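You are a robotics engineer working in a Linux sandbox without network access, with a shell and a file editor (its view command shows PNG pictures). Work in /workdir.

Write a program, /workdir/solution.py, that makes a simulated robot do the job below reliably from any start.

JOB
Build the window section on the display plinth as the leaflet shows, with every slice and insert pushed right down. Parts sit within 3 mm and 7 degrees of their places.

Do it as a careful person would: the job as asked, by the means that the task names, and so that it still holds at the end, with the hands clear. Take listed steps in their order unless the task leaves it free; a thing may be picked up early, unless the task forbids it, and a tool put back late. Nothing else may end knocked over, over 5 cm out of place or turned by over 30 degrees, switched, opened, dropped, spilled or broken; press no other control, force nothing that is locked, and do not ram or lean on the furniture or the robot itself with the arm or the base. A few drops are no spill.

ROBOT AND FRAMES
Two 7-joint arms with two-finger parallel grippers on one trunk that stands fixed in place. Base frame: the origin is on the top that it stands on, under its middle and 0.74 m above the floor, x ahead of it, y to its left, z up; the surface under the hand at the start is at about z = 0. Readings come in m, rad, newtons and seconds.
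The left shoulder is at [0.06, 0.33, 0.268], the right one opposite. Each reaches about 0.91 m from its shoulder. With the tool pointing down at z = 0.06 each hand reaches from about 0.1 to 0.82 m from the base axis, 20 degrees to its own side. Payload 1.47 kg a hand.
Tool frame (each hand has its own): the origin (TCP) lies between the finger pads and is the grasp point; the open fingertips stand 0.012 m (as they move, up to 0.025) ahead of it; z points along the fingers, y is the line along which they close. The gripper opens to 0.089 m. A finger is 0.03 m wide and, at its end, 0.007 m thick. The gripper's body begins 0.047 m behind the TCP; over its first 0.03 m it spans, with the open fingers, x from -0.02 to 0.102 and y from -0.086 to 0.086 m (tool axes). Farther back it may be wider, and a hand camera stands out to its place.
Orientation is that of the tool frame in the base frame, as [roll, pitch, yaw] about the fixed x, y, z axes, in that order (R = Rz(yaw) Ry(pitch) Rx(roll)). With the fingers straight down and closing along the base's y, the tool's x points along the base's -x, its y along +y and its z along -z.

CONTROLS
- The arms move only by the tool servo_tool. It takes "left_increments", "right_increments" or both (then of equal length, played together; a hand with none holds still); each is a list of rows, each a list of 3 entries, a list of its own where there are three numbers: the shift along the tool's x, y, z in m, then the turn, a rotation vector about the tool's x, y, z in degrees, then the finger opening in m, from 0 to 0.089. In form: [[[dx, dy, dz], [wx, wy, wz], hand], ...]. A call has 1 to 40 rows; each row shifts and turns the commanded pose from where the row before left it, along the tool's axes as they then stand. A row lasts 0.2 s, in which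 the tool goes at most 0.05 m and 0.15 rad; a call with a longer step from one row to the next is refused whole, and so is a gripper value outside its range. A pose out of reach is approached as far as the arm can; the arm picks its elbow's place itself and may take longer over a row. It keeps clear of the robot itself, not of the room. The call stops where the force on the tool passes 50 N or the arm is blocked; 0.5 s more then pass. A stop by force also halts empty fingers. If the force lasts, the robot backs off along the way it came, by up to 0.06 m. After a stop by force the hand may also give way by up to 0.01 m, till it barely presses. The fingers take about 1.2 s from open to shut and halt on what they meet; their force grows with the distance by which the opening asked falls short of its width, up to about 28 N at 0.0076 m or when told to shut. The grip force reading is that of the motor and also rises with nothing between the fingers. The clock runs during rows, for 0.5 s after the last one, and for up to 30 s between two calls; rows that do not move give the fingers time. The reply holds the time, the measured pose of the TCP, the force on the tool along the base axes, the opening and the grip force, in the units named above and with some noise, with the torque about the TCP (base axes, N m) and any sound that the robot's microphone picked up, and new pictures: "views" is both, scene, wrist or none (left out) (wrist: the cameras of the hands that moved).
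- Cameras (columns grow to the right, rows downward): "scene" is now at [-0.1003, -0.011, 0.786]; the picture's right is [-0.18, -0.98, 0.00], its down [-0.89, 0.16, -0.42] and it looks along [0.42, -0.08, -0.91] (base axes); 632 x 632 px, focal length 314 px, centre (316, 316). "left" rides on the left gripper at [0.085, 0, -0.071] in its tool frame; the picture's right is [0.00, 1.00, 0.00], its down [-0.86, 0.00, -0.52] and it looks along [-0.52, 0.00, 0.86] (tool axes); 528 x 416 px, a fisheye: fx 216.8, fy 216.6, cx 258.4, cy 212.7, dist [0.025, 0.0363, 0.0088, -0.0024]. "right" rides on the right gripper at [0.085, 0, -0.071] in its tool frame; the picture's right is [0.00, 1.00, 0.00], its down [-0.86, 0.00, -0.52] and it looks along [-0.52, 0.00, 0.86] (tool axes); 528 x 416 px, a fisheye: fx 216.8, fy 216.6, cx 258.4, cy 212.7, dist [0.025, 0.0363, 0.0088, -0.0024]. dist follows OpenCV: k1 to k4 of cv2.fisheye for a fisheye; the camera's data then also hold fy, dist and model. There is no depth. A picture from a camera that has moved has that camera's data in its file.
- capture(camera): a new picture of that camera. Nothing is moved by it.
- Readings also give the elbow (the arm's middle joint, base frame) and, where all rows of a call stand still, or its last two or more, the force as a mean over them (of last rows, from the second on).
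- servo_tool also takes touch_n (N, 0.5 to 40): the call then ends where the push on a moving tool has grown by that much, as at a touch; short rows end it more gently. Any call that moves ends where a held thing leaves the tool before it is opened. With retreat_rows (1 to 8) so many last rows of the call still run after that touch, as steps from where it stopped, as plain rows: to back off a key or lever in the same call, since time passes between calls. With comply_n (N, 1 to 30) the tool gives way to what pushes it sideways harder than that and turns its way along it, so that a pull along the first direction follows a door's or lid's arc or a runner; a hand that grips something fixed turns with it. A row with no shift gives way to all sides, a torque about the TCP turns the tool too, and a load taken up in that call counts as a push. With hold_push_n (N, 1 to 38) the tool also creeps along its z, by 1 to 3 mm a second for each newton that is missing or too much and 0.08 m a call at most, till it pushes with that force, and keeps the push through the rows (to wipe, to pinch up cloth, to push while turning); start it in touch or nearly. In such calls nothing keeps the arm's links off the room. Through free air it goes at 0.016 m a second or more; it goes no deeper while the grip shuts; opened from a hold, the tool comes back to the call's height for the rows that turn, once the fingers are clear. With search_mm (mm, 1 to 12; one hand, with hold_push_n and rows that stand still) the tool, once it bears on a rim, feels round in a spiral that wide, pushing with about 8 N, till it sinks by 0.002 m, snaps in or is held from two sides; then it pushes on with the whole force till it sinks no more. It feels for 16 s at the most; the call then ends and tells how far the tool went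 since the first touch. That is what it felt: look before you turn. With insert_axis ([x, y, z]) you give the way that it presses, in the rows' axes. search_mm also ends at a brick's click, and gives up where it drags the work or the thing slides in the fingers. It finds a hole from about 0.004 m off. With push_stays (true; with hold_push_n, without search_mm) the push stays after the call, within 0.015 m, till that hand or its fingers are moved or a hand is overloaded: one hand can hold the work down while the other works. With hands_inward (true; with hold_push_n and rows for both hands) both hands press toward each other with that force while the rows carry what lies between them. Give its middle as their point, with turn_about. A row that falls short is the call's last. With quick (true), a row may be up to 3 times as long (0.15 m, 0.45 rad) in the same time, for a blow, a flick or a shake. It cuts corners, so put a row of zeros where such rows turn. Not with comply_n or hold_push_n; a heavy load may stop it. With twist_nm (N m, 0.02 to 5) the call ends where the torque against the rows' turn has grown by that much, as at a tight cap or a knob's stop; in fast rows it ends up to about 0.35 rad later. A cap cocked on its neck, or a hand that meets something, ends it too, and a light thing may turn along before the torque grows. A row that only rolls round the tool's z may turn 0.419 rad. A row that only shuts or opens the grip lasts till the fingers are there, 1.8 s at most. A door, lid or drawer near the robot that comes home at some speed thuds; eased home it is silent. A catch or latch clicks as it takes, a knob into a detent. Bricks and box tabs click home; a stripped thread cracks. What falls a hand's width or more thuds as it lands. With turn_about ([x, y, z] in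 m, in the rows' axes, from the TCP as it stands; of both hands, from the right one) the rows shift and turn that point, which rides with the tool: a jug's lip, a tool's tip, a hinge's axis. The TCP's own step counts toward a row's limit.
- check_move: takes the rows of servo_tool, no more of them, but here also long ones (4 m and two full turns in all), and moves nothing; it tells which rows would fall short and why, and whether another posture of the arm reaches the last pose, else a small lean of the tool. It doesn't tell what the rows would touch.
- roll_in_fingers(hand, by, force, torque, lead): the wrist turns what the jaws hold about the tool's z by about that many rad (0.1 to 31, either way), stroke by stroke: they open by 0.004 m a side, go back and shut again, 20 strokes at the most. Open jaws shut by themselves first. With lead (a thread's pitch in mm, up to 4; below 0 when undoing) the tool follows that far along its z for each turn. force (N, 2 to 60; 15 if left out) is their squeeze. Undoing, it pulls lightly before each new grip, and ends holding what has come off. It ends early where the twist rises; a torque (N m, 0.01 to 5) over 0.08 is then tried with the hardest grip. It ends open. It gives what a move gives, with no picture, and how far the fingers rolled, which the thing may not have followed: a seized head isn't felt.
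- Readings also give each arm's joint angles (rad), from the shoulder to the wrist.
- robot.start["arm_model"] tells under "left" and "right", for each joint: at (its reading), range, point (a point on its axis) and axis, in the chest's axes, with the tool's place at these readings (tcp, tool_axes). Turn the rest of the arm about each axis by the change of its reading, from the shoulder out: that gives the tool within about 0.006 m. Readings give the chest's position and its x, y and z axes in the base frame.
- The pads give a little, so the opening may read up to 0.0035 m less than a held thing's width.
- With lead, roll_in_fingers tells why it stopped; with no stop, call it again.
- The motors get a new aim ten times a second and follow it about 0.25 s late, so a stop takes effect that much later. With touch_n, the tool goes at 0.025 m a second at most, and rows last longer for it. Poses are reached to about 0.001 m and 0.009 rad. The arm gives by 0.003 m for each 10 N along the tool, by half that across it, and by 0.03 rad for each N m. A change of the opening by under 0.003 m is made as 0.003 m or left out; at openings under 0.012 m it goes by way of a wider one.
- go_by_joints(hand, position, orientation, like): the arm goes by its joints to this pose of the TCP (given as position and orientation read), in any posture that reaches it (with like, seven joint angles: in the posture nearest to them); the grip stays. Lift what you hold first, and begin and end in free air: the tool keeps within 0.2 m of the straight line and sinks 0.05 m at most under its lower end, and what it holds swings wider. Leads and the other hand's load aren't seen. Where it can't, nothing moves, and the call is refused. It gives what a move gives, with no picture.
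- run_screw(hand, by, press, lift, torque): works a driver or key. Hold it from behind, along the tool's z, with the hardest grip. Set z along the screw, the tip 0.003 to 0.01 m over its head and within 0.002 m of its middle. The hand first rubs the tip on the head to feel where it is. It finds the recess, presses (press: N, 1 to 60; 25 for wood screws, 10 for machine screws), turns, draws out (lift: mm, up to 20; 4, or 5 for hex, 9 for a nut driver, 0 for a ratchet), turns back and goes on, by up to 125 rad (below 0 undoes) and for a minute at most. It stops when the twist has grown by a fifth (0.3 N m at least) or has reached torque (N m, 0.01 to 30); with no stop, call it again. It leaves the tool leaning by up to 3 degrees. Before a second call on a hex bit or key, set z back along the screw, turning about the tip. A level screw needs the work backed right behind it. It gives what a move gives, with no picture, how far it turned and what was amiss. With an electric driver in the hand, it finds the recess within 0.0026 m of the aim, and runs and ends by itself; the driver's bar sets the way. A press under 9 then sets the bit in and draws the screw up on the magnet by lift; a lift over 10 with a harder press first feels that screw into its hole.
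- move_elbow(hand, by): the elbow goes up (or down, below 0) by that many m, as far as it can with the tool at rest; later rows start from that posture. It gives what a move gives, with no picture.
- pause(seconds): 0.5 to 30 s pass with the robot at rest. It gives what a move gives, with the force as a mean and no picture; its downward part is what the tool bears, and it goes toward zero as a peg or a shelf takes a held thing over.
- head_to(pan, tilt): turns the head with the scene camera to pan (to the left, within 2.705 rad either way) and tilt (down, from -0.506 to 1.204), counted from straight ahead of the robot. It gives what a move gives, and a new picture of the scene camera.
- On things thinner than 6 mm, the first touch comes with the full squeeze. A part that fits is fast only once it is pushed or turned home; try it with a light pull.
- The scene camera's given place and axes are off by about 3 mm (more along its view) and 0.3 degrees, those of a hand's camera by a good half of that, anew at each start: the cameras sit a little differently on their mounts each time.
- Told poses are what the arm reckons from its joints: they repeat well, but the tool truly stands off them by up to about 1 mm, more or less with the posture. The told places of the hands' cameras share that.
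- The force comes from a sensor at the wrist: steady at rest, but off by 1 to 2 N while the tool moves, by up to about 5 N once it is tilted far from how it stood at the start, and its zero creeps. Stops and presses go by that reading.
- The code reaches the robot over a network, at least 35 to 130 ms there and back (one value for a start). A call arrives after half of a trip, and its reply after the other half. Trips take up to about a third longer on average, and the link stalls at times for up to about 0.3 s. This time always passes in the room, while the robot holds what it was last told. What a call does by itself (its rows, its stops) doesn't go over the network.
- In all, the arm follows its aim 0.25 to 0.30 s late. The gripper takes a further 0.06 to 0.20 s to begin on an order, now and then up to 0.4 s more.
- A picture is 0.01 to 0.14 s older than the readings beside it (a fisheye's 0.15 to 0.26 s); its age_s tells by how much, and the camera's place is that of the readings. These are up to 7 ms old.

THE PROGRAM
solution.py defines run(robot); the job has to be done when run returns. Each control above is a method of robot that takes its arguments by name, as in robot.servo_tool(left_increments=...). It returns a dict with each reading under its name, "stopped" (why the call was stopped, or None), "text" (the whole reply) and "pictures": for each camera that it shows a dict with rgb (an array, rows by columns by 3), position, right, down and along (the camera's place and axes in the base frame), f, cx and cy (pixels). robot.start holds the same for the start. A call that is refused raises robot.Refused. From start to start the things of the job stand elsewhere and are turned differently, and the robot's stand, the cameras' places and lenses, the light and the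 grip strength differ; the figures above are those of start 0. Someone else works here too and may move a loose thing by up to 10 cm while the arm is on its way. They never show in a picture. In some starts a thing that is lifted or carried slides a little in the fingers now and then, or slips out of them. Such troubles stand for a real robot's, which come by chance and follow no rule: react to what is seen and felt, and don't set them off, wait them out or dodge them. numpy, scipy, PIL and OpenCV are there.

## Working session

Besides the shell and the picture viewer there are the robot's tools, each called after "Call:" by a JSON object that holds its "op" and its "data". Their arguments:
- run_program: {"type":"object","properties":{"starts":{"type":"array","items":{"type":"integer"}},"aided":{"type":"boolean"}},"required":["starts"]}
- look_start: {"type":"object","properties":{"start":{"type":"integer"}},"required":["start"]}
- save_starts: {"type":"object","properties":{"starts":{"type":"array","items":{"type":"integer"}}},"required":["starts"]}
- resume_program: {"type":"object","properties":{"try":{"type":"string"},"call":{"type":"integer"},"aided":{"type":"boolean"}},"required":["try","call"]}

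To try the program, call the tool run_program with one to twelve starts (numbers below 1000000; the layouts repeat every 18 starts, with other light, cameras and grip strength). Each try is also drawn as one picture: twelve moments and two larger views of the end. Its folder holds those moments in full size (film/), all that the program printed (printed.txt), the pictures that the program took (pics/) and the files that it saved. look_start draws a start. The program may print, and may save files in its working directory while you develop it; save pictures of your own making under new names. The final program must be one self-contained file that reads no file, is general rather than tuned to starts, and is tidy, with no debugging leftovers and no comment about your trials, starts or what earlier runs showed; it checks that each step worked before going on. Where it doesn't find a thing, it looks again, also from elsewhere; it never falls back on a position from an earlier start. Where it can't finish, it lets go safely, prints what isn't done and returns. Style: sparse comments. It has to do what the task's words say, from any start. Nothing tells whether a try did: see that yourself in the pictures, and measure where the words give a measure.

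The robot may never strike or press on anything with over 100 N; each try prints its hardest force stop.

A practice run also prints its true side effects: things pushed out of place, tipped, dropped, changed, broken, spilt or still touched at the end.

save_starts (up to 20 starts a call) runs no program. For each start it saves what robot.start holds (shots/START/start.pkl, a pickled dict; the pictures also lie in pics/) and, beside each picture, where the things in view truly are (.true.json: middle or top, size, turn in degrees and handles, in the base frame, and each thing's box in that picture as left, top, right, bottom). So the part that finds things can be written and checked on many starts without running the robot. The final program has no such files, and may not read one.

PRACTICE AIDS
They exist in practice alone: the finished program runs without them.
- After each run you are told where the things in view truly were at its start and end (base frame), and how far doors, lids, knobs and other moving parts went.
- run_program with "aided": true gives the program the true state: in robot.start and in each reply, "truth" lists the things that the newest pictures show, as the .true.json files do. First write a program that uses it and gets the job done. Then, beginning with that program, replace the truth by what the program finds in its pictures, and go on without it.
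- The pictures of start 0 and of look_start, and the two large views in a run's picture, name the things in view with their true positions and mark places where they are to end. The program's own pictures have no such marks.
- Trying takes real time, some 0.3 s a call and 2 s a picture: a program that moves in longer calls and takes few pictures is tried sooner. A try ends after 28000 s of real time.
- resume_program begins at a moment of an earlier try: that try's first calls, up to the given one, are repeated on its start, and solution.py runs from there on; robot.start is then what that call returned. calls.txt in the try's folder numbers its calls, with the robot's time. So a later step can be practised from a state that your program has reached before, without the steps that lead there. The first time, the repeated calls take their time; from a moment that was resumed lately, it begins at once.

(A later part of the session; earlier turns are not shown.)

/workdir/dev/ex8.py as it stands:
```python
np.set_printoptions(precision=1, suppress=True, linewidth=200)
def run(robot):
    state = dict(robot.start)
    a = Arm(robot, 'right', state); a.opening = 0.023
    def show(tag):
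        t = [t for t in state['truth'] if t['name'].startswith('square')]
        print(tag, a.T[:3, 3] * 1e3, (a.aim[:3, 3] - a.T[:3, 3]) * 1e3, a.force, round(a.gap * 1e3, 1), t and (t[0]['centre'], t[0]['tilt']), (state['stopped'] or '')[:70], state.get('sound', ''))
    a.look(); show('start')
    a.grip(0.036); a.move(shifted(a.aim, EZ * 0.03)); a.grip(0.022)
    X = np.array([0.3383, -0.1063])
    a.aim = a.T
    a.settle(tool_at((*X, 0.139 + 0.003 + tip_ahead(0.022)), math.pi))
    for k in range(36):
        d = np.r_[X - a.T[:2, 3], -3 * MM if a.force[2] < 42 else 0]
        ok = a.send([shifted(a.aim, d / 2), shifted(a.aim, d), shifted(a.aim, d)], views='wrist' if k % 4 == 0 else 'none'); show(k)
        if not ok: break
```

View /workdir/v/a.png

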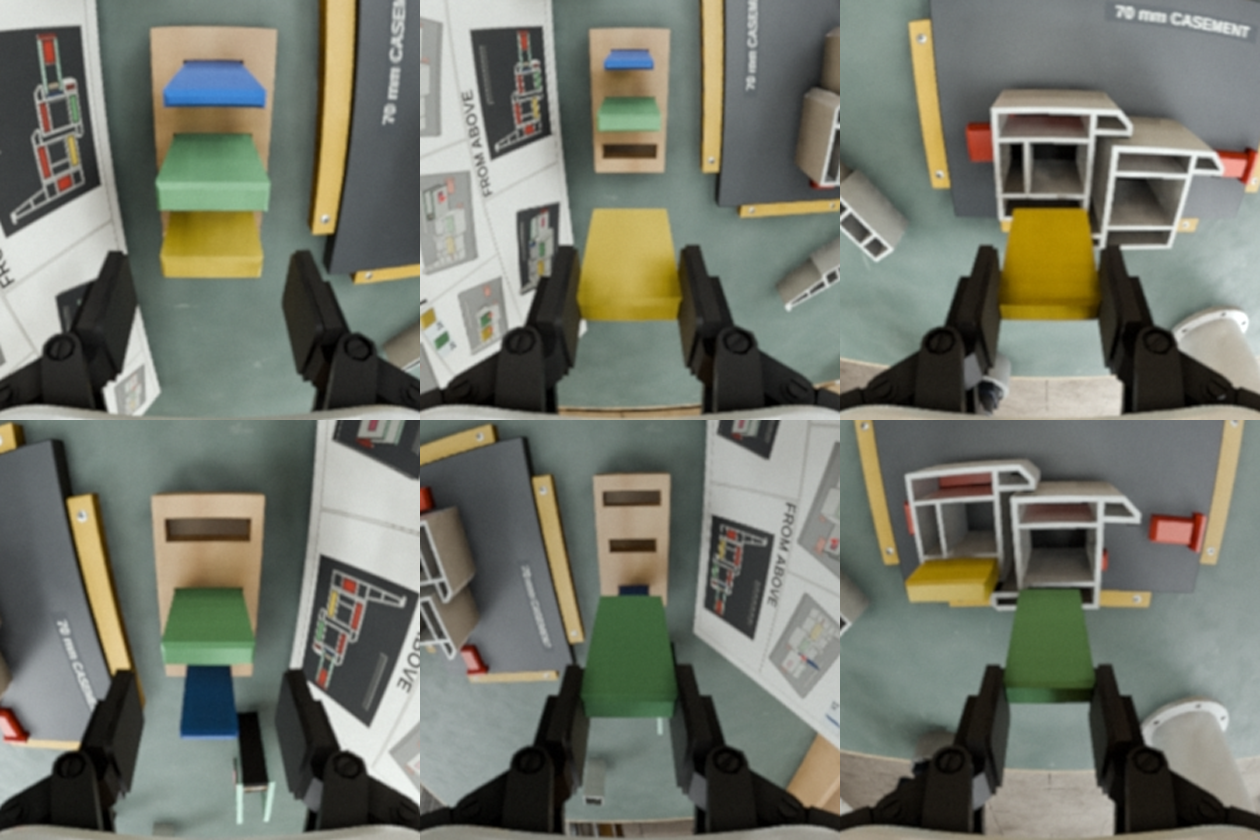

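```bash
cd /workdir/dev; sed -i 's/a.grip(0.022)/a.grip(0.0)/; s/tip_ahead(0.022)), math.pi))/tip_ahead(0.0)), math.pi * 1.25))/' ex8.py; cat core.py parts.py vision.py arm.py ex8.py > ../solution.py
```

```text
(no output)
```

Call:
{"op": "resume_program", "data": {"try": "017_start3", "call": 133, "aided": true}}

```text
start 3: the program ran to its end; ended at 249 s after 41 calls; force stops 0; side effects: cut steel0 is still touched; picture: runs/022_start3/film.png
truly, at the start (base frame, m): cill slice middle [0.297, 0.078, 0.02], turned -57.0 degrees; frame slice middle [0.285, -0.384, 0.025], turned 80.0 degrees; sash slice middle [0.388, 0.241, 0.03], turned -56.0 degrees; bead slice middle [0.358, -0.453, 0.045], turned -91.0 degrees; glazing slice middle [0.555, -0.292, 0.038], turned -90.0 degrees; square steel insert middle [0.433, -0.504, 0.037], turned -10.0 degrees; wide steel insert middle [0.339, 0.328, 0.042], turned -179.0 degrees; yellow foam insert middle [0.534, -0.091, 0.04], turned -4.0 degrees; green foam insert middle [0.531, -0.133, 0.045], turned -4.0 degrees; blue glazing bridge middle [0.528, -0.172, 0.052], turned -94.0 degrees; display plinth middle [0.36, -0.15, 0.016], turned -90.0 degrees; insert holder middle [0.531, -0.133, 0.011], turned -94.0 degrees; leaflet middle [0.698, -0.039, 0.133], turned -94.0 degrees
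truly, at the end (base frame, m): cill slice middle [0.368, -0.054, 0.038], turned -90.0 degrees; frame slice middle [0.339, -0.108, 0.043], turned -90.0 degrees; sash slice middle [0.323, -0.159, 0.048], turned -90.0 degrees; bead slice middle [0.358, -0.453, 0.045], turned -91.0 degrees; glazing slice middle [0.555, -0.292, 0.038], turned -90.0 degrees; square steel insert middle [0.339, -0.106, 0.055], turned 0.0 degrees; wide steel insert middle [0.339, 0.328, 0.042], turned -179.0 degrees; yellow foam insert middle [0.534, -0.091, 0.04], turned -4.0 degrees; green foam insert middle [0.531, -0.133, 0.045], turned -4.0 degrees; blue glazing bridge middle [0.528, -0.172, 0.052], turned -94.0 degrees; display plinth middle [0.36, -0.15, 0.016], turned -90.0 degrees; insert holder middle [0.531, -0.133, 0.011], turned -94.0 degrees; leaflet middle [0.698, -0.039, 0.133], turned -94.0 degrees
5.8] [ -3.7  -1.9 -12.5] [-1.3 -1.5 23. ] 0.0 ([0.339, -0.106, 0.085], 0)  
11 [ 338.3 -106.2  142.7] [ -3.7  -2.  -12.4] [-1.7 -2.4 23.4] 0.0 ([0.339, -0.106, 0.082], 1)  
12 [ 338.5 -106.1  139.8] [ -3.9  -2.2 -12.5] [-1.7 -2.9 23.3] 0.0 ([0.339, -0.106, 0.079], 1)  
13 [ 337.9 -106.5  136.9] [ -3.5  -2.  -12.6] [-0.9 -1.8 22.9] 0.0 ([0.339, -0.106, 0.076], 1)  
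14 [ 338.4 -106.1  133.8] [ -3.6  -2.2 -12.5] [-1.4 -3.3 23.5] 0.0 ([0.339, -0.106, 0.073], 1)  
15 [ 338.4 -106.2  130.7] [ -3.7  -2.3 -12.4] [-1.3 -2.9 23.4] 0.0 ([0.339, -0.106, 0.07], 1)  
16 [ 338.  -106.1  127.8] [ -3.4  -2.5 -12.5] [ 0.1 -3.2 23.3] 0.0 ([0.339, -0.106, 0.067], 1)  
17 [ 338.5 -106.4  124.6] [ -3.6  -2.4 -12.3] [-1.3 -1.5 22.8] 0.0 ([0.339, -0.106, 0.064], 0)  
18 [ 338.3 -106.6  121.9] [ -3.6  -2.1 -12.6] [-0.2 -1.6 22.9] 0.0 ([0.339, -0.106, 0.061], 0)  
19 [ 338.7 -106.1  118.3] [ -4.   -2.3 -12. ] [-1.  -3.4 23.3] 0.0 ([0.339, -0.106, 0.057], 0)  
20 [ 338.1 -106.4  116.2] [ -3.8  -2.2 -12.9] [-0.9 -2.6 25.1] 0.0 ([0.339, -0.106, 0.055], 1)  
21 [ 338.5 -106.1  115.9] [ -4.   -2.4 -15.6] [-2.7 -4.4 31.7] 0.0 ([0.339, -0.106, 0.055], 0)  
22 [ 338.8 -106.   115.8] [ -4.5  -2.7 -18.5] [-4.6 -5.9 36.1] 0.0 ([0.339, -0.106, 0.055], 0)  
23 [ 338.8 -106.   115.7] [ -5.   -3.  -21.4] [-5.9 -7.8 42.7] 0.0 ([0.339, -0.106, 0.055], 0)  
24 [ 338.8 -105.9  115.7] [ -5.5  -3.4 -21.4] [-5.9 -7.6 42.8] 0.0 ([0.339, -0.106, 0.055], 0)  
25 [ 338.7 -105.9  115.7] [ -5.9  -3.8 -21.4] [-3.7 -5.7 41.5] 0.0 ([0.339, -0.106, 0.055], 0)  
26 [ 338.7 -105.9  115.7] [ -6.3  -4.2 -24.4] [-6.4 -7.4 48.5] 0.0 ([0.339, -0.106, 0.055], 0)  
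27 [ 338.7 -105.9  115.7] [ -6.7  -4.6 -24.4] [-4.  -5.5 47. ] 0.0 ([0.339, -0.106, 0.055], 0)  
28 [ 338.7 -105.9  115.7] [ -7.1  -5.  -24.4] [-4.1 -5.5 46.9] 0.0 ([0.339, -0.106, 0.055], 0)  
29 [ 338.6 -105.9  115.8] [ -7.4  -5.4 -24.5] [-1.5 -3.2 45.3] 0.0 ([0.339, -0.106, 0.055], 0)  
30 [ 338.6 -105.9  115.8] [ -7.7  -5.8 -24.5] [-1.3 -2.7 45. ] 0.0 ([0.339, -0.106, 0.055], 0)  
31 [ 338.6 -105.9  115.8] [ -8.   -6.2 -24.5] [-1.6 -2.8 45.3] 0.0 ([0.339, -0.106, 0.055], 0)  
32 [ 338.6 -105.9  115.8] [ -8.3  -6.6 -24.5] [-1.6 -2.8 45.2] 0.0 ([0.339, -0.106, 0.055], 0)  
33 [ 338.5 -106.   115.7] [ -8.5  -6.9 -24.4] [ 0.3 -1.1 45.4] 0.0 ([0.339, -0.106, 0.055], 0)  
34 [ 338.5 -106.   115.7] [ -8.7  -7.2 -24.4] [ 0.2 -1.1 45.6] 0.0 ([0.339, -0.106, 0.055], 0)  
35 [ 338.5 -106.   115.7] [ -8.9  -7.5 -24.4] [ 0.3 -1.1 45.5] 0.0 ([0.339, -0.106, 0.055], 0)
```

```bash
cd /workdir; ls; ls dev runs; wc -l dev/*.py; cat dev/core.py
```

```text
dev
pics
runs
shots
solution.py
start0
v
dev:
T.py
arm.py
base.py
bundle.py
core.py
ex1.py
ex2.py
ex3.py
ex4.py
ex5.py
ex6.py
ex7.py
ex8.py
job0.py
job1.py
parts.py
plan.py
t1.py
t2.py
t3.py
tmp.py
vision.py
vt.py

runs:
002_start0
003_start1
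004_start2
005_start1
006_start14
006_start2
007_start18
007_start21
007_start23
007_start26
007_start29
007_start30
007_start31
007_start33
008_start0
008_start11
008_start12
009_start0
010_start0
011_start0
012_start0
013_start0
014_start0
015_start0
016_start0
017_start3
018_start3
019_start3
020_start3
021_start3
022_start3
    12 dev/T.py
   163 dev/arm.py
    40 dev/base.py
   119 dev/bundle.py
   235 dev/core.py
    28 dev/ex1.py
    45 dev/ex2.py
    32 dev/ex3.py
    24 dev/ex4.py
    54 dev/ex5.py
    11 dev/ex6.py
    25 dev/ex7.py
    16 dev/ex8.py
   264 dev/job0.py
   255 dev/job1.py
    83 dev/parts.py
    90 dev/plan.py
    28 dev/t1.py
    37 dev/t2.py
    22 dev/t3.py
   256 dev/tmp.py
   116 dev/vision.py
    34 dev/vt.py
  1989 total
import itertools
import math

import cv2
import numpy as np
from scipy import ndimage
from scipy.spatial.transform import Rotation

MM = 1e-3
DEG = math.pi / 180
EX, EY, EZ = np.eye(3)


# ---------------------------------------------------------------- poses

def rot(vec):
    return Rotation.from_rotvec(np.asarray(vec, float)).as_matrix()


def rotvec(R):
    return Rotation.from_matrix(R).as_rotvec()


def pose(p=(0, 0, 0), R=None):
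    T = np.eye(4)
    T[:3, 3] = p
    if R is not None:
        T[:3, :3] = R
    return T


def flat(x, y, yaw=0.0, z=0.0):
    return pose((x, y, z), rot(EZ * yaw))


def inv(T):
    return pose(-T[:3, :3].T @ T[:3, 3], T[:3, :3].T)


def apply(T, P):
    return np.asarray(P, float) @ T[:3, :3].T + T[:3, 3]


def shifted(T, d):
    return pose(T[:3, 3] + d, T[:3, :3])


def yaw_of(T):
    return math.atan2(T[1, 0], T[0, 0])


def wrap(a, period=2 * math.pi):
    return (a + period / 2) % period - period / 2


def unit(v):
    return v / (np.linalg.norm(v, axis=-1, keepdims=True) + 1e-12)


def corners(box):
    return np.array([[x, y, z] for x in box[:, 0] for y in box[:, 1] for z in box[:, 2]])


def rectangle(x0, x1, y0, y1):
    return [(x0, y0), (x1, y0), (x1, y1), (x0, y1)]


# ---------------------------------------------------------------- shapes (sizes in mm)

RIM, OUTLINE = 0, 1


class Shape:
    """Edges to match in pictures and boxes that fill the thing, in its own frame (origin under its middle)."""

    def __init__(self, height, colour, turns=1):
        self.height, self.colour, self.turns = height * MM, colour, turns
        self.edges, self.boxes = [], []

    def box(self, x0, x1, y0, y1, z0=0, z1=None):
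        z1 = self.height / MM if z1 is None else z1
        self.boxes.append(np.array([[x0, y0, z0], [x1, y1, z1]]) * MM)
        return self

    def rim(self, polygon, z=None, hole=False, skip=()):
        """Anticlockwise border of a bright upward face."""
        z = self.height / MM if z is None else z
        P = np.array([(x, y, z) for x, y in polygon]) * MM
        for i, (a, b) in enumerate(zip(P, np.roll(P, -1, 0))):
            if i not in skip:
                self.edges.append((a, b, EZ, unit(np.cross(b - a, EZ)) * (-1 if hole else 1), RIM))
        return self

    def loft(self, rings, skip=(), top=True):
        """Outline edges of the solid through anticlockwise rings, given as (polygon, z) from the foot up."""
        L = [np.array([(x, y, z) for x, y in polygon]) * MM for polygon, z in rings]
        n = len(L[0])
        N = [unit(np.cross(np.roll(a, -1, 0) - a, b - a)) for a, b in zip(L, L[1:])]
        faces = [np.tile(-EZ, (n, 1))] + N + [np.tile(EZ, (n, 1))]
        for k, ring in enumerate(L):
            for i in range(n):
                if (top or k < len(N)) and (k > 0 or i not in skip):
                    self.edges.append((ring[i], ring[(i + 1) % n], faces[k][i], faces[k + 1][i], OUTLINE))
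                if k < len(N) and np.cross(N[k][i - 1], N[k][i])[2] > 0 and i not in skip and (i - 1) % n not in skip:
                    self.edges.append((ring[i], L[k + 1][i], N[k][i - 1], N[k][i], OUTLINE))
        return self

    def sample(self, spacing=1.5 * MM, margin=0.8 * MM, counts=None):
        rows = []
        self.counts = []
        for k, (a, b, n1, n2, kind) in enumerate(self.edges):
            length = np.linalg.norm(b - a)
            t = (b - a) / length
            n = max(1, int((length - 2 * margin) / spacing)) if counts is None else counts[k]
            self.counts.append(n)
            for s in margin + (np.arange(n) + 0.5) / n * (length - 2 * margin):
                rows.append([*(a + t * s), *t, *n1, *n2, kind, k])
        rows = np.array(rows)
        self.points, self.tangent, self.n1, self.n2 = (rows[:, 3 * i:3 * i + 3] for i in range(4))
        self.kind, self.edge = rows[:, 12].astype(int), rows[:, 13].astype(int)
        return self


# ---------------------------------------------------------------- pictures

def likeness(rgb, colour):
    """How much each pixel has the named colour, from 0 to 1."""
    r, g, b = np.moveaxis(np.log(rgb + 6.0), -1, 0)
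    r, b = r - g, b - g
    if colour == 'red':
        m = (r - np.maximum(b, 0) - 0.3) / 0.26
    elif colour == 'yellow':
        m = np.minimum((-b - 1.6 * r - 0.25) / 0.3, (r + 0.08) / 0.08)
    elif colour == 'green':
        m = (-np.maximum(r, b) - 0.14) / 0.08
    else:
        m = (b - r - 0.3) / 0.3
    return np.clip(m, 0, 1)


class View:
    def __init__(self, picture, mount=None):
        self.rgb = picture['rgb'].astype(np.float32)
        axes = Rotation.from_matrix(np.column_stack([picture[k] for k in ('right', 'down', 'along')])).as_matrix()
        self.told = pose(picture['position'], axes)
        self.mount = np.eye(4) if mount is None else mount
        self.focal = np.array([picture['f'], picture.get('fy', picture['f'])])
        self.centre = np.array([picture['cx'], picture['cy']])
        self.dist = picture.get('dist')
        self.valid = np.pad(np.ones(np.subtract(self.rgb.shape[:2], 8), np.float32), 4)
        self.blockers = []

    @property
    def T(self):
        return self.told @ self.mount

    def project(self, P):
        c = apply(inv(self.T), P)
        if self.dist is None:
            return c[..., :2] / np.maximum(c[..., 2:], 1e-3) * self.focal + self.centre
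        r = np.hypot(c[..., 0], c[..., 1]) + 1e-12
        a = np.minimum(np.arctan2(r, c[..., 2]), 1.5)
        k, s = self.dist, a * a
        a = a * (1 + s * (k[0] + s * (k[1] + s * (k[2] + s * k[3]))))
        return c[..., :2] * (a / r)[..., None] * self.focal + self.centre

    def clear(self):
        """The pixels that show the room and not the hand."""
        mask = self.valid.copy()
        for T, boxes in self.blockers:
            for box in boxes:
                hull = cv2.convexHull(self.project(apply(T, corners(box))).round().astype(np.int32))
                cv2.fillConvexPoly(mask, hull, 0.0)
        return cv2.erode(mask, np.ones((5, 5)))

    def read(self, image, uv):
        return np.stack([ndimage.map_coordinates(c, [uv[..., 1], uv[..., 0]], order=1)
                         for c in np.moveaxis(np.atleast_3d(image), -1, 0)], -1)


def hidden(P, eye, T, boxes, grow):
    """Whether the boxes of a thing at T stand between the points and the eye."""
    Ti = inv(T)
    o = apply(Ti, P)
    d = apply(Ti, eye) - o
    d[np.abs(d) < 1e-9] = 1e-9
    out = np.zeros(len(P), bool)
    for lo, hi in boxes:
        a, b = (lo - grow - o) / d, (hi + grow - o) / d
        near, far = np.minimum(a, b).max(1), np.maximum(a, b).min(1)
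        out |= (near < far) & (far > 0.01) & (near < 1)
    return out


def measure(view, shape, T, reach, blockers=()):
    """For each visible model point: its place, px per m of shift, px to the edge seen, and that edge's weight."""
    R, eye = T[:3, :3], view.T[:3, 3]
    P = apply(T, shape.points)
    n1, n2 = shape.n1 @ R.T, shape.n2 @ R.T
    ray = unit(eye - P)
    f1, f2 = (n1 * ray).sum(1), (n2 * ray).sum(1)
    rim = shape.kind == RIM
    keep = np.where(rim, f1 > 0.1, f1 * f2 < 0)
    keep &= rim | ~hidden(P, eye, T, shape.boxes, -1.3 * MM)
    for Tb, boxes in [*view.blockers, *blockers]:
        keep &= ~hidden(P, eye, Tb, boxes, 0.5 * MM)
    uv = view.project(P)
    keep &= view.read(view.valid, uv)[:, 0] > 0.99
    index = np.flatnonzero(keep)
    P, uv, rim = P[index], uv[index], rim[index]
    J = np.stack([view.project(P + 1e-5 * e) - uv for e in np.eye(3)], -1) / 1e-5
    t = unit(np.einsum('nij,nj->ni', J, shape.tangent[index] @ R.T))
    n = t[:, ::-1] * [1, -1]
    outward = np.where(rim[:, None], n2[index], n1[index] + n2[index])
    n *= np.sign(np.einsum('ni,nij,nj->n', n, J, outward))[:, None]
    g = np.einsum('ni,nij->nj', n, J)

    s = np.arange(-math.ceil(reach) - 3, math.ceil(reach) + 3.1, 0.5)
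    line = uv[:, None] + n[:, None] * s[:, None]
    profile = sum(view.read(view.rgb, line + t[:, None] * k) for k in (-1, 0, 1)) / 3
    slope = ndimage.gaussian_filter1d(profile, 1.0, axis=1, order=1) * 2
    strength = np.where(rim[:, None], np.maximum(-slope.mean(2), 0), np.sqrt((slope ** 2).mean(2)))
    score = strength / (strength + 12)
    if shape.colour not in ('white', 'steel'):
        like = likeness(profile, shape.colour)
        inner, outer = np.roll(like, 3, 1), np.roll(like, -3, 1)
        plain = 0.0 if shape.colour == 'red' else 0.55
        score = score * (plain + (1 - plain) * np.where(rim[:, None], inner, np.clip(inner - outer, -1, 1)))
    peak = (strength >= np.roll(strength, 1, 1)) & (strength > np.roll(strength, -1, 1)) & (np.abs(s) <= reach)
    score = np.where(peak & (strength > 2.5), score, 0)
    best = np.clip(np.argmax(score * np.exp(-0.7 * (s / reach) ** 2), 1), 1, len(s) - 2)
    rows = np.arange(len(P))
    a, b, c = (strength[rows, best + k] for k in (-1, 0, 1))
    d = s[best] + 0.25 * np.clip((a - c) / np.minimum(a - 2 * b + c, -1e-6), -1, 1)
    return index, P, g, d, score[rows, best]
```

```bash
cd /workdir; cat dev/parts.py dev/vision.py
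```

```text
# ---------------------------------------------------------------- the things of the job

def profile(height, outer, holes, boxes, gaskets=()):
    shape = Shape(height, 'white').rim(outer).loft([(outer, 0), (outer, height)], skip=gaskets, top=False)
    for hole in holes:
        shape.rim(hole, hole=True)
    for box in boxes:
        shape.box(*box)
    return shape.sample()


def bar(width, depth, height, colour, bevel, wall=None):
    def ring(k):
        return rectangle(k - width / 2, width / 2 - k, k - depth / 2, depth / 2 - k)

    shape = Shape(height, colour, turns=4 if width == depth else 2)
    shape.loft([(ring(bevel), 0), (ring(0), 3), (ring(0), height - 3), (ring(bevel), height)])
    if wall:
        shape.rim(ring(wall), hole=True)
    return shape.box(-width / 2, width / 2, -depth / 2, depth / 2).sample()


def glazing_unit():
    outer = rectangle(-35, 35, -14, 14)
    shape = Shape(75, 'white').rim(rectangle(-35, 35, 10, 14)).rim(rectangle(-35, 35, -14, -10))
    shape.rim(rectangle(-30, -22, -10, 10), skip=(0, 2)).loft([(outer, 0), (outer, 75)], top=False)
    return shape.box(-35, 35, -14, 14).sample()


def plinth_pegs():
    shape = Shape(30, 'red')
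    for x0, x1, y0, y1 in [(-103.25, -82.25, -35, -9), (-74.25, -27.25, -3, 9.5), (-12.2, 28.8, -17, -6.5),
                           (36.6, 44.8, -67.45, -52.05), (77, 107.75, -42.45, -23.5)]:
        foot, top = rectangle(x0, x1, y0, y1), rectangle(x0 + 2.5, x1 - 2.5, y0 + 2.5, y1 - 2.5)
        shape.loft([(foot, 18), (foot, 26.2), (top, 30)]).rim(top).box(x0, x1, y0, y1, 18, 27)
    return shape.box(109.5, 115.5, -47, -19, 18, 31).sample()


SHAPES = {
    'cill': profile(
        40, [(-11.5, -64.5), (16.5, -64.5), (16.5, 5.5), (10.5, 5.5), (-0.6, 61.3), (-2.6, 64.5), (-16.4, 64.5),
             (-16.4, 60.4), (-11.5, 59.5)],
        [rectangle(-8.5, 13.5, -61.5, -45.5), rectangle(-8.5, 13.5, -43, -16), rectangle(-8.5, 13.5, -13.5, 2.5),
         [(-8.5, 5.5), (7.5, 5.5), (3, 28.5), (-8.5, 28.5)], [(-8.5, 31), (2.4, 31), (-2.8, 57.5), (-8.5, 57.5)]],
        [(-11.5, 16.5, -64.5, 5.5), (-11.5, 8, 5.5, 33), (-11.5, 2.5, 33, 64.5), (-16.5, -11.5, 59.5, 64.5)]),
    'frame': profile(
        50, [(-37, -35), (17, -35), (17, 21), (37, 21), (37, 27), (29, 35), (-37, 35)],
        [rectangle(-34, 14, 18.5, 32), rectangle(-34, -20.5, -16, 16), rectangle(-18, 14, -16, 16),
         rectangle(-34, 14, -32, -18.5), [(17, 24), (34, 24), (34, 26), (28, 32), (17, 32)]],
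        [(-37, 17, -35, 35), (17, 35, 21, 33)], gaskets=(2,)),
    'sash': profile(
        60, [(-39, -34), (23, -34), (23, 20), (43, 20), (43, 25), (34, 34), (-25, 34), (-25, -22), (-43, -22),
             (-43, -30)],
        [rectangle(-22, 20, 19.5, 31), rectangle(-22, 20, -16, 17), rectangle(-22, 20, -31, -18.5),
         rectangle(-39.4, -25, -31, -25), [(23, 23), (40, 23), (40, 24), (33, 31), (23, 31)]],
        [(-25, 23, -34, 34), (23, 41, 20, 32), (-42, -25, -34, -22)], gaskets=(2, 7)),
    'square steel': bar(31, 31, 74, 'steel', 1.2, wall=1.8),
    'wide steel': bar(41, 32, 84, 'steel', 1.2, wall=1.8),
    'yellow foam': bar(47, 12, 70, 'yellow', 1.4),
    'green foam': bar(41, 11.5, 80, 'green', 1.4),
    'glazing': glazing_unit(),
    'bridge': bar(5, 28, 94, 'blue', 1.5),
    'bead': profile(90, [(-10, -11.2), (5, -11.2), (10, -2.2), (10, 11.2), (-10, 11.2)],
                    [rectangle(-7, 2.1, -8.2, 8.2)], [(-10, 10, -11.2, 11.2)], gaskets=(3,)),
    'plinth': plinth_pegs(),
}
DECK = 18 * MM

# The leaflet's steps in order: what locates the part, and its place on that (mm).
SEATS = {
    'cill': ('plinth', -95.25, 7.5),
    'frame': ('plinth', -40.75, -22.0),
    'sash': ('plinth', 9.3, -37.0),
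    'square steel': ('frame', -2.0, 0.0),
    'wide steel': ('sash', -1.0, 0.5),
    'yellow foam': ('frame', -10.0, -25.25),
    'green foam': ('sash', -1.0, -24.75),
    'glazing': ('plinth', 74.0, -33.0),
    'bridge': ('plinth', 35.7, -33.0),
    'bead': ('plinth', 43.15, -59.75),
}


def weigh(d, w, reach):
    return w / (1 + (d / (0.35 * reach)) ** 2) ** 2 / 0.6 ** 2


def fit(views, shape, T, sigma, reaches=(5, 3, 2, 1.5), frame=None, blockers=()):
    """Pose near T that matches the pictures, with the share of edges seen there and their number.

    sigma is the doubt in T: three shifts and three turns along and about the axes of frame."""
    frame = pose(T[:3, 3]) if frame is None else frame
    A, pivot = frame[:3, :3], frame[:3, 3]
    prior, x, moved = 1 / np.asarray(sigma) ** 2, np.zeros(6), T
    for reach in reaches:
        _, P, g, d, w = (np.concatenate(k) for k in zip(*(measure(v, shape, moved, reach, blockers) for v in views)))
        if len(d) < 12:
            return T, 0.0, 0
        J = np.hstack([g @ A, np.cross(P - pivot - A @ x[:3], g) @ A])
        step = np.zeros(6)
        for scale in (2.0, 1.4, 1.0):
            W = weigh(d - J @ step, w, reach * scale)
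            step = np.linalg.solve(J.T @ (J * W[:, None]) + np.diag(prior), J.T @ (W * d) - prior * x)
        x += step
        moved = frame @ pose(x[:3], rot(x[3:])) @ inv(frame) @ T
    agree = np.minimum(w / 0.45, 1) * np.exp(-((d - J @ step) / 0.8) ** 2)
    return moved, float(agree.mean()), len(d)


def calibrate(views, T):
    """Fit the views' shared camera mount, in place, together with the plinth's pose."""
    mount, shape = views[0].mount, SHAPES['plinth']
    prior = 1 / np.array([3 * MM] * 3 + [0.3 * DEG] * 3 + [0.02, 0.02, 0.1 * MM, 0.02 * DEG, 0.02 * DEG, 0.1]) ** 2
    x = np.zeros(12)
    x[:6] = np.r_[mount[:3, 3], rotvec(mount[:3, :3])]
    for reach in (9, 7, 5, 3, 2, 1.5, 1.5):
        H, b = np.diag(prior), -prior * x
        for v in views:
            _, P, g, d, w = measure(v, shape, T, reach)
            W, C = weigh(d, w, reach), v.T
            J = np.hstack([-g @ C[:3, :3], -np.cross(P - C[:3, 3], g) @ C[:3, :3], g, np.cross(P - T[:3, 3], g)])
            H, b = H + J.T @ (J * W[:, None]), b + J.T @ (W * d)
        step = np.linalg.solve(H, b)
        x += step
        mount[:] = pose(x[:3], rot(x[3:6]))
        T = pose(T[:3, 3] + step[6:9], rot(step[9:]) @ T[:3, :3])
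    return T


def plan_view(views, shape, z, lo, hi, cell):
    """What the pictures show in the level plane at z: gradients of brightness, or the shape's colour."""
    X, Y = np.meshgrid(np.arange(lo[0], hi[0], cell), np.arange(lo[1], hi[1], cell))
    P = np.stack([X, Y, np.full_like(X, z)], -1)
    total, weight = 0, 0
    for v in views:
        uv = v.project(P).astype(np.float32)
        eye = v.T[:3, 3]
        w = cv2.remap(v.clear(), uv, None, cv2.INTER_LINEAR)
        w = w * ((eye[2] - z) / np.linalg.norm(P - eye, axis=-1) ** 3 * v.focal[0] ** 2).astype(np.float32)
        if shape.colour in ('white', 'steel'):
            image = cv2.GaussianBlur(cv2.remap(v.rgb.mean(2), uv, None, cv2.INTER_LINEAR), (0, 0), 0.7 * MM / cell)
            g = np.stack(np.gradient(image, cell / MM)[::-1], -1)
            value = g / np.sqrt((g ** 2).sum(-1, keepdims=True) + 5.0 ** 2)
        else:
            value = cv2.remap(likeness(v.rgb, shape.colour), uv, None, cv2.INTER_LINEAR)[..., None]
        total, weight = total + value * w[..., None], weight + w[..., None]
    return (total / (weight + 2e4)).astype(np.float32)


def stamp(shape, yaw, cell):
    """The pattern that plan_view shows of the shape turned by yaw."""
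    R = rot(EZ * yaw)
    half = int(np.linalg.norm(shape.points[:, :2], axis=1).max() / cell) + 5
    if shape.colour in ('white', 'steel'):
        top = shape.points[:, 2] > shape.height - 0.1 * MM
        inward = -np.where((shape.kind == RIM)[:, None], shape.n2, unit(shape.n1 * [1, 1, 0]))[top] @ R.T
        at = (shape.points[top] @ R.T)[:, :2] / cell + half
        out, corner = np.zeros((2 * half + 1, 2 * half + 1, 2), np.float32), np.floor(at).astype(int)
        for step in ((0, 0), (0, 1), (1, 0), (1, 1)):
            k = corner + step
            np.add.at(out, (k[:, 1], k[:, 0]), inward[:, :2] * np.prod(1 - np.abs(at - k), axis=1)[:, None])
        return out / int(top.sum())
    k = np.arange(-half, half + 1) * cell
    Q = np.stack(np.meshgrid(k, k), -1) @ R[:2, :2]
    gap = np.min([np.maximum(lo[:2] - Q, Q - hi[:2]).max(-1) for lo, hi in shape.boxes], 0)
    inside, around = gap < 0, (gap > 2 * MM) & (gap < 6 * MM)
    return (inside / inside.sum() - 0.8 * around / around.sum()).astype(np.float32)[..., None]


def candidates(views, shape, lo, hi, base=0.0, cell=1.5 * MM, count=4):
    """The likeliest upright poses of the shape in a rectangle of the bench, as (score, pose)."""
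    radius = np.linalg.norm(shape.points[:, :2], axis=1).max()
    pad = (int(radius / cell) + 5) * cell
    field = plan_view(views, shape, base + shape.height, np.subtract(lo, pad), np.add(hi, pad), cell)
    span = 2 * math.pi / shape.turns
    yaws = np.linspace(0, span, math.ceil(span / min(10 * DEG, 2.2 * cell / radius)), endpoint=False)
    best, turn = None, None
    for yaw in yaws:
        score = cv2.matchTemplate(field, stamp(shape, yaw, cell), cv2.TM_CCORR)
        if best is None:
            best, turn = score, np.zeros_like(score)
        turn[score > best] = yaw
        best = np.maximum(best, score)
    found = []
    for _ in range(count):
        i, j = np.unravel_index(np.argmax(best), best.shape)
        found.append((float(best[i, j]), flat(lo[0] + j * cell, lo[1] + i * cell, float(turn[i, j]), base)))
        cv2.circle(best, (int(j), int(i)), int(0.02 / cell), -1.0, -1)
    return found


def hand_view(picture, mount, tool, gap):
    view = View(picture, mount)
    rows, columns = np.indices(view.valid.shape)
    view.valid *= (np.hypot(columns - view.centre[0], rows - view.centre[1]) < 255) & (rows < view.centre[1] + 132)
    view.blockers.append((tool, finger_boxes(gap)))
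    return view
```

```bash
cd /workdir; cat dev/arm.py dev/plan.py
```

```text
# ---------------------------------------------------------------- the arms

DOWN = np.diag([-1.0, 1.0, -1.0])
WIDEST = 0.089
BODY = [np.array(b) for b in ([[-0.022, -0.086, -0.08], [0.022, 0.086, -0.05]],
                              [[-0.022, -0.036, -0.11], [0.104, 0.036, -0.047]],
                              [[-0.05, -0.05, -0.3], [0.05, 0.05, -0.08]])]


def tool_at(p, yaw=0.0, lean=0.0):
    """The tool pointing down; a positive lean lowers the camera's side."""
    return pose(p, rot(EZ * yaw) @ rot(-EY * lean) @ DOWN)


def heading(T):
    return math.atan2(-T[0, 1], T[1, 1])


def tip_ahead(gap):
    """The fingers swing on 55 mm links, so their tips advance as they close."""
    return math.sqrt(0.055 ** 2 - (gap / 2 - 0.009) ** 2) - 0.030


def finger_boxes(gap):
    tip, y = tip_ahead(gap), gap / 2
    boxes = []
    for x, y0, y1, z0, z1 in [(0.015, y, y + 0.008, tip - 0.032, tip), (0.016, y, y + 0.02, tip - 0.048, tip - 0.032),
                              (0.02, y, y + 0.042, -0.08, tip - 0.048)]:
        boxes += [np.array([[-x, y0, z0], [x, y1, z1]]), np.array([[-x, -y1, z0], [x, -y0, z1]])]
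    return boxes


def hand_boxes(gap):
    return finger_boxes(gap) + BODY


def solids(things):
    """Middles, axes and half sizes of the boxes of things given as (pose, boxes)."""
    rows = [(apply(T, box.mean(0)), T[:3, :3].T, (box[1] - box[0]) / 2) for T, boxes in things for box in boxes]
    return [np.array(column) for column in zip(*rows)]


def clearance(first, second):
    """A lower bound on the distance between two sets of solids, below zero where they overlap."""
    (a, A, ha), (b, B, hb) = first, second
    A, B = np.broadcast_arrays(A[:, None], B[None])
    across = np.cross(A[:, :, :, None], B[:, :, None]).reshape(len(a), len(b), 9, 3)
    axes = unit(np.concatenate([A, B, across + 1e-6 * EZ], 2))
    apart = np.abs(np.einsum('ijkx,ijx->ijk', axes, b[None] - a[:, None]))
    apart -= np.einsum('ijkn,in->ijk', np.abs(axes @ A.swapaxes(2, 3)), ha)
    apart -= np.einsum('ijkn,jn->ijk', np.abs(axes @ B.swapaxes(2, 3)), hb)
    return float(apart.max(2).min())


def legs(start, stops, shift, turn, ease=False):
    """Poses along stops given as (pose, unwrapped heading), at most shift and turn apart."""
    out = []
    for (A, a), (B, b) in zip([start, *stops], stops):
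        Sa, Sb = rot(-EZ * a) @ A[:3, :3], rot(-EZ * b) @ B[:3, :3]
        swing, d = rotvec(Sa.T @ Sb), B[:3, 3] - A[:3, 3]
        n = max(1, math.ceil(np.linalg.norm(d) / shift), math.ceil((abs(b - a) + np.linalg.norm(swing)) / turn))
        steps = np.array([0.5] + [1.0] * (n - 1) + [0.5]) if ease and n > 1 else np.ones(n)
        for s in np.cumsum(steps) / steps.sum():
            out.append(pose(A[:3, 3] + d * s, rot(EZ * (a + (b - a) * s)) @ Sa @ rot(swing * s)))
    return out


class Arm:
    """One arm; aim is its commanded pose and turn the unwrapped heading of that."""

    def __init__(self, robot, side, state):
        self.robot, self.side, self.state = robot, side, state
        self.sign = 1 if side == 'left' else -1
        self.mount = np.eye(4)
        self.opening = self.gap
        self.aim = self.T
        self.turn = heading(self.aim)

    def reading(self, name):
        return self.state[f'{self.side}_{name}']

    @property
    def T(self):
        return pose(self.reading('position'), Rotation.from_euler('xyz', self.reading('orientation')).as_matrix())

    @property
    def gap(self):
        return self.reading('finger_gap')

    @property
    def force(self):
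        return np.array(self.reading('contact_force'))

    def near(self, T):
        return T, self.turn + wrap(heading(T) - self.turn)

    def rows(self, poses):
        rows = []
        for A, B in zip([self.aim, *poses], poses):
            step = inv(A) @ B
            rows.append([step[:3, 3].tolist(), (rotvec(step[:3, :3]) / DEG).tolist(), float(self.opening)])
        return {f'{self.side}_increments': rows}

    def reaches(self, stops):
        poses = legs((self.aim, self.turn), stops, 0.12, 0.6)
        if len(poses) > 40:
            poses = legs((self.aim, self.turn), stops, 0.5, 1.5)
        try:
            self.why = self.robot.check_move(**self.rows(poses))['text']
            return 'short' not in self.why
        except self.robot.Refused as e:
            self.why = str(e)
            return False

    def send(self, poses, **options):
        """Play the poses; tells whether the tool got there unhindered."""
        self.state.update(self.robot.servo_tool(**self.rows(poses), **{'views': 'none', **options}))
        passed = min(range(len(poses)), key=lambda k: np.linalg.norm((poses[k] - self.T) @ [0.1, 0, 0, 1]))
        arrived = not self.state['stopped'] and np.linalg.norm(self.T[:3, 3] - poses[-1][:3, 3]) < 40 * MM
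        for T in poses if arrived else poses[:passed + 1]:
            self.turn += wrap(heading(T) - self.turn)
        self.aim = poses[-1]
        if not arrived:
            self.aim, self.turn = self.near(self.T)
        return arrived

    def follow(self, stops, speed=1.0, **options):
        poses = legs((self.aim, self.turn), stops, 0.045 * speed, 0.14 * min(1.0, 1.3 * speed), ease=True)
        return all(self.send(poses[k:k + 40], **options) for k in range(0, len(poses), 40))

    def move(self, T, speed=1.0, **options):
        return self.follow([self.near(T)], speed, **options)

    def settle(self, T, speed=0.5):
        """Move to T in free air and take out what is left of the error, down to the arm's own steps."""
        for _ in range(3):
            if not self.move(T, speed):
                return False
            shift, twist = self.T[:3, 3] - T[:3, 3], rotvec(self.T[:3, :3] @ T[:3, :3].T)
            shift, twist = shift * (np.abs(shift) > 0.65 * MM), twist * (np.abs(twist) > 0.4 * DEG)
            if not shift.any() and not twist.any():
                break
            self.aim = pose(T[:3, 3] + shift, rot(twist) @ T[:3, :3])
        return True

    def grip(self, opening):
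        self.opening = float(np.clip(opening, 0, WIDEST))
        self.send([self.aim])

    def look(self):
        self.send([self.aim], views='wrist')
        return hand_view(self.state['pictures'][self.side], self.mount, self.T, self.gap)

    def home(self):
        """Take the parking place in the usual posture, from which the wrist can turn either way."""
        T = tool_at((0.30, self.sign * 0.52, 0.36), self.sign * math.pi / 2)
        angles = Rotation.from_matrix(T[:3, :3]).as_euler('xyz').tolist()
        self.state.update(self.robot.go_by_joints(hand=self.side, position=T[:3, 3].tolist(), orientation=angles,
                                                  like=[0.35, -0.8, -0.7, 2.3, -0.55, 1.5, -1.7]))
        self.aim = self.T
        self.turn = heading(self.aim)


# ---------------------------------------------------------------- planning

# Where the fingers can take each part: pad middle x, y (mm), closing direction (degrees), width, depth of the tips (mm).
GRIPS = {
    'cill': [(2.5, -13, 0, 28, 22), (2.5, -42, 0, 28, 22)],
    'frame': [(-10, 0, 90, 70, 22), (-10, -4, 0, 54, 22)],
    'sash': [(4, 0, 90, 68, 22), (-1, -1, 0, 48, 22)],
    'square steel': [(0, 0, 90, 31, 20), (0, 0, 0, 31, 20)],
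    'wide steel': [(0, 0, 90, 32, 20), (0, 0, 0, 41, 20)],
    'yellow foam': [(0, -7, 0, 47, 17)],
    'green foam': [(0, -7, 0, 41, 17)],
    'glazing': [(-3, 0, 90, 28, 22), (0, 0, 0, 70, 22)],
    'bridge': [(0, 0, 90, 28, 16)],
    'bead': [(0, -6, 0, 20, 20), (-2, 0.5, 90, 23, 20)],
}
LEANS = {0: 0.0, -15: 0.3, -30: 0.7, -45: 1.3, -60: 2.5, 15: 0.7, 30: 2.5}
CRUISE = 0.128
BENCH = (np.eye(4), [np.array([[-1, -1, -0.1], [1, 1, 0]])])
SLAB = np.array([[-0.125, -0.09, 0], [0.125, 0.09, DECK]])
POSTS = solids([(flat(x, y, k * math.pi / 4), [np.array([[-r, -0.42 * r, 0], [r, 0.42 * r, top]])]) for k in range(4)
                for x, y, r, top in [(0, 0, 0.045, 0.9), (0.06, 0.33, 0.06, 0.35), (0.06, -0.33, 0.06, 0.35)]])


def lowest(T, boxes):
    return min(apply(T, corners(box))[:, 2].min() for box in boxes)


def raised(T, by):
    return shifted(T, EZ * by)


def posture(arm, T):
    """T with its heading wound into the wrist's range, and how awkward it is for the arm."""
    wrist = (T[:3, 3] - 0.247 * T[:3, 2])[:2]
    own, other = wrist - (0.06, arm.sign * 0.33), wrist - (0.06, -arm.sign * 0.33)
    middle = arm.sign * 2.85 + 0.7 * math.atan2(own[1], own[0])
    off = wrap(heading(T) - middle)
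    tight = [0.2 - np.hypot(*own), np.hypot(*own) - 0.6, 0.13 - np.hypot(*wrist), 0.3 - np.hypot(*other)]
    return (T, middle + off), (off / math.pi) ** 6 + 25 * sum(max(0, t) for t in tight)


def routes(start, goal, room, load=()):
    """Clear ways from start to goal, both (pose, heading), that go up over everything on the bench."""
    def body(T):
        return [(T, hand_boxes(0.06))] + [(T @ held, boxes) for held, boxes in load]

    def above(T, turn):
        return raised(T, max(0, CRUISE - min(lowest(*thing) for thing in body(T)))), turn

    def clear(T):
        return clearance(solids(body(T)), room) > 6 * MM and (not load or clearance(solids(body(T)[1:]), POSTS) > 0)

    def cramped(T):
        x, y = (T[:3, 3] - 0.247 * T[:3, 2])[:2]
        return min(np.hypot(x - 0.06, abs(y) - 0.33), np.hypot(T[0, 3] - 0.06, abs(T[1, 3]) - 0.33), x + 0.08) < 0.2

    a, b = above(*start), above(*goal)
    ways = [[b], *([(pose((x, T[1, 3], T[2, 3] + z), T[:3, :3]), turn) for T, turn in (a, b)] + [b]
                   for x, z in [(0.32, 0), (0.26, 0), (0.26, 0.12)])]
    if np.hypot(*(a[0] - b[0])[:2, 3]) + 0.1 * abs(a[1] - b[1]) > 0.13 and any(map(cramped, legs(a, [b], 0.04, 0.4))):
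        ways = ways[1:] + ways[:1]
    for stops in ways:
        if all(map(clear, legs(a, stops, 0.03, 0.25))):
            yield [a, *stops, goal]


class Grasp:
    """A way to hold a part: G is the tool's pose in the part's frame."""

    def __init__(self, shape, grip, flip, lean):
        x, y, direction, width, depth = grip
        self.width, self.cost = width * MM, LEANS[lean]
        self.wide = min(WIDEST, self.width + 16 * MM)
        G = tool_at((x * MM, y * MM, 0), (direction - 90 + flip) * DEG, lean * DEG)
        G = G @ pose((0, 0, 0.01 - tip_ahead(self.width)))
        tips = shape.height - (depth + 8 * abs(math.sin(lean * DEG))) * MM
        self.G = raised(G, tips - lowest(G, finger_boxes(self.width)))
        self.rise = shape.height + 0.015 - lowest(self.G, finger_boxes(self.wide))

    def room(self, T, others):
        return min(clearance(solids([(T @ self.G, hand_boxes(gap))]), others) for gap in (self.width, self.wide))

    def short(self, T, others):
        """How far above T the part has to be let go for the fingers to stay clear."""
        for lift in np.arange(0, 13) * MM:
            if clearance(solids([(raised(T @ self.G, lift), hand_boxes(self.width + 4 * MM))]), others) > 1 * MM:
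                return lift
        return None
```

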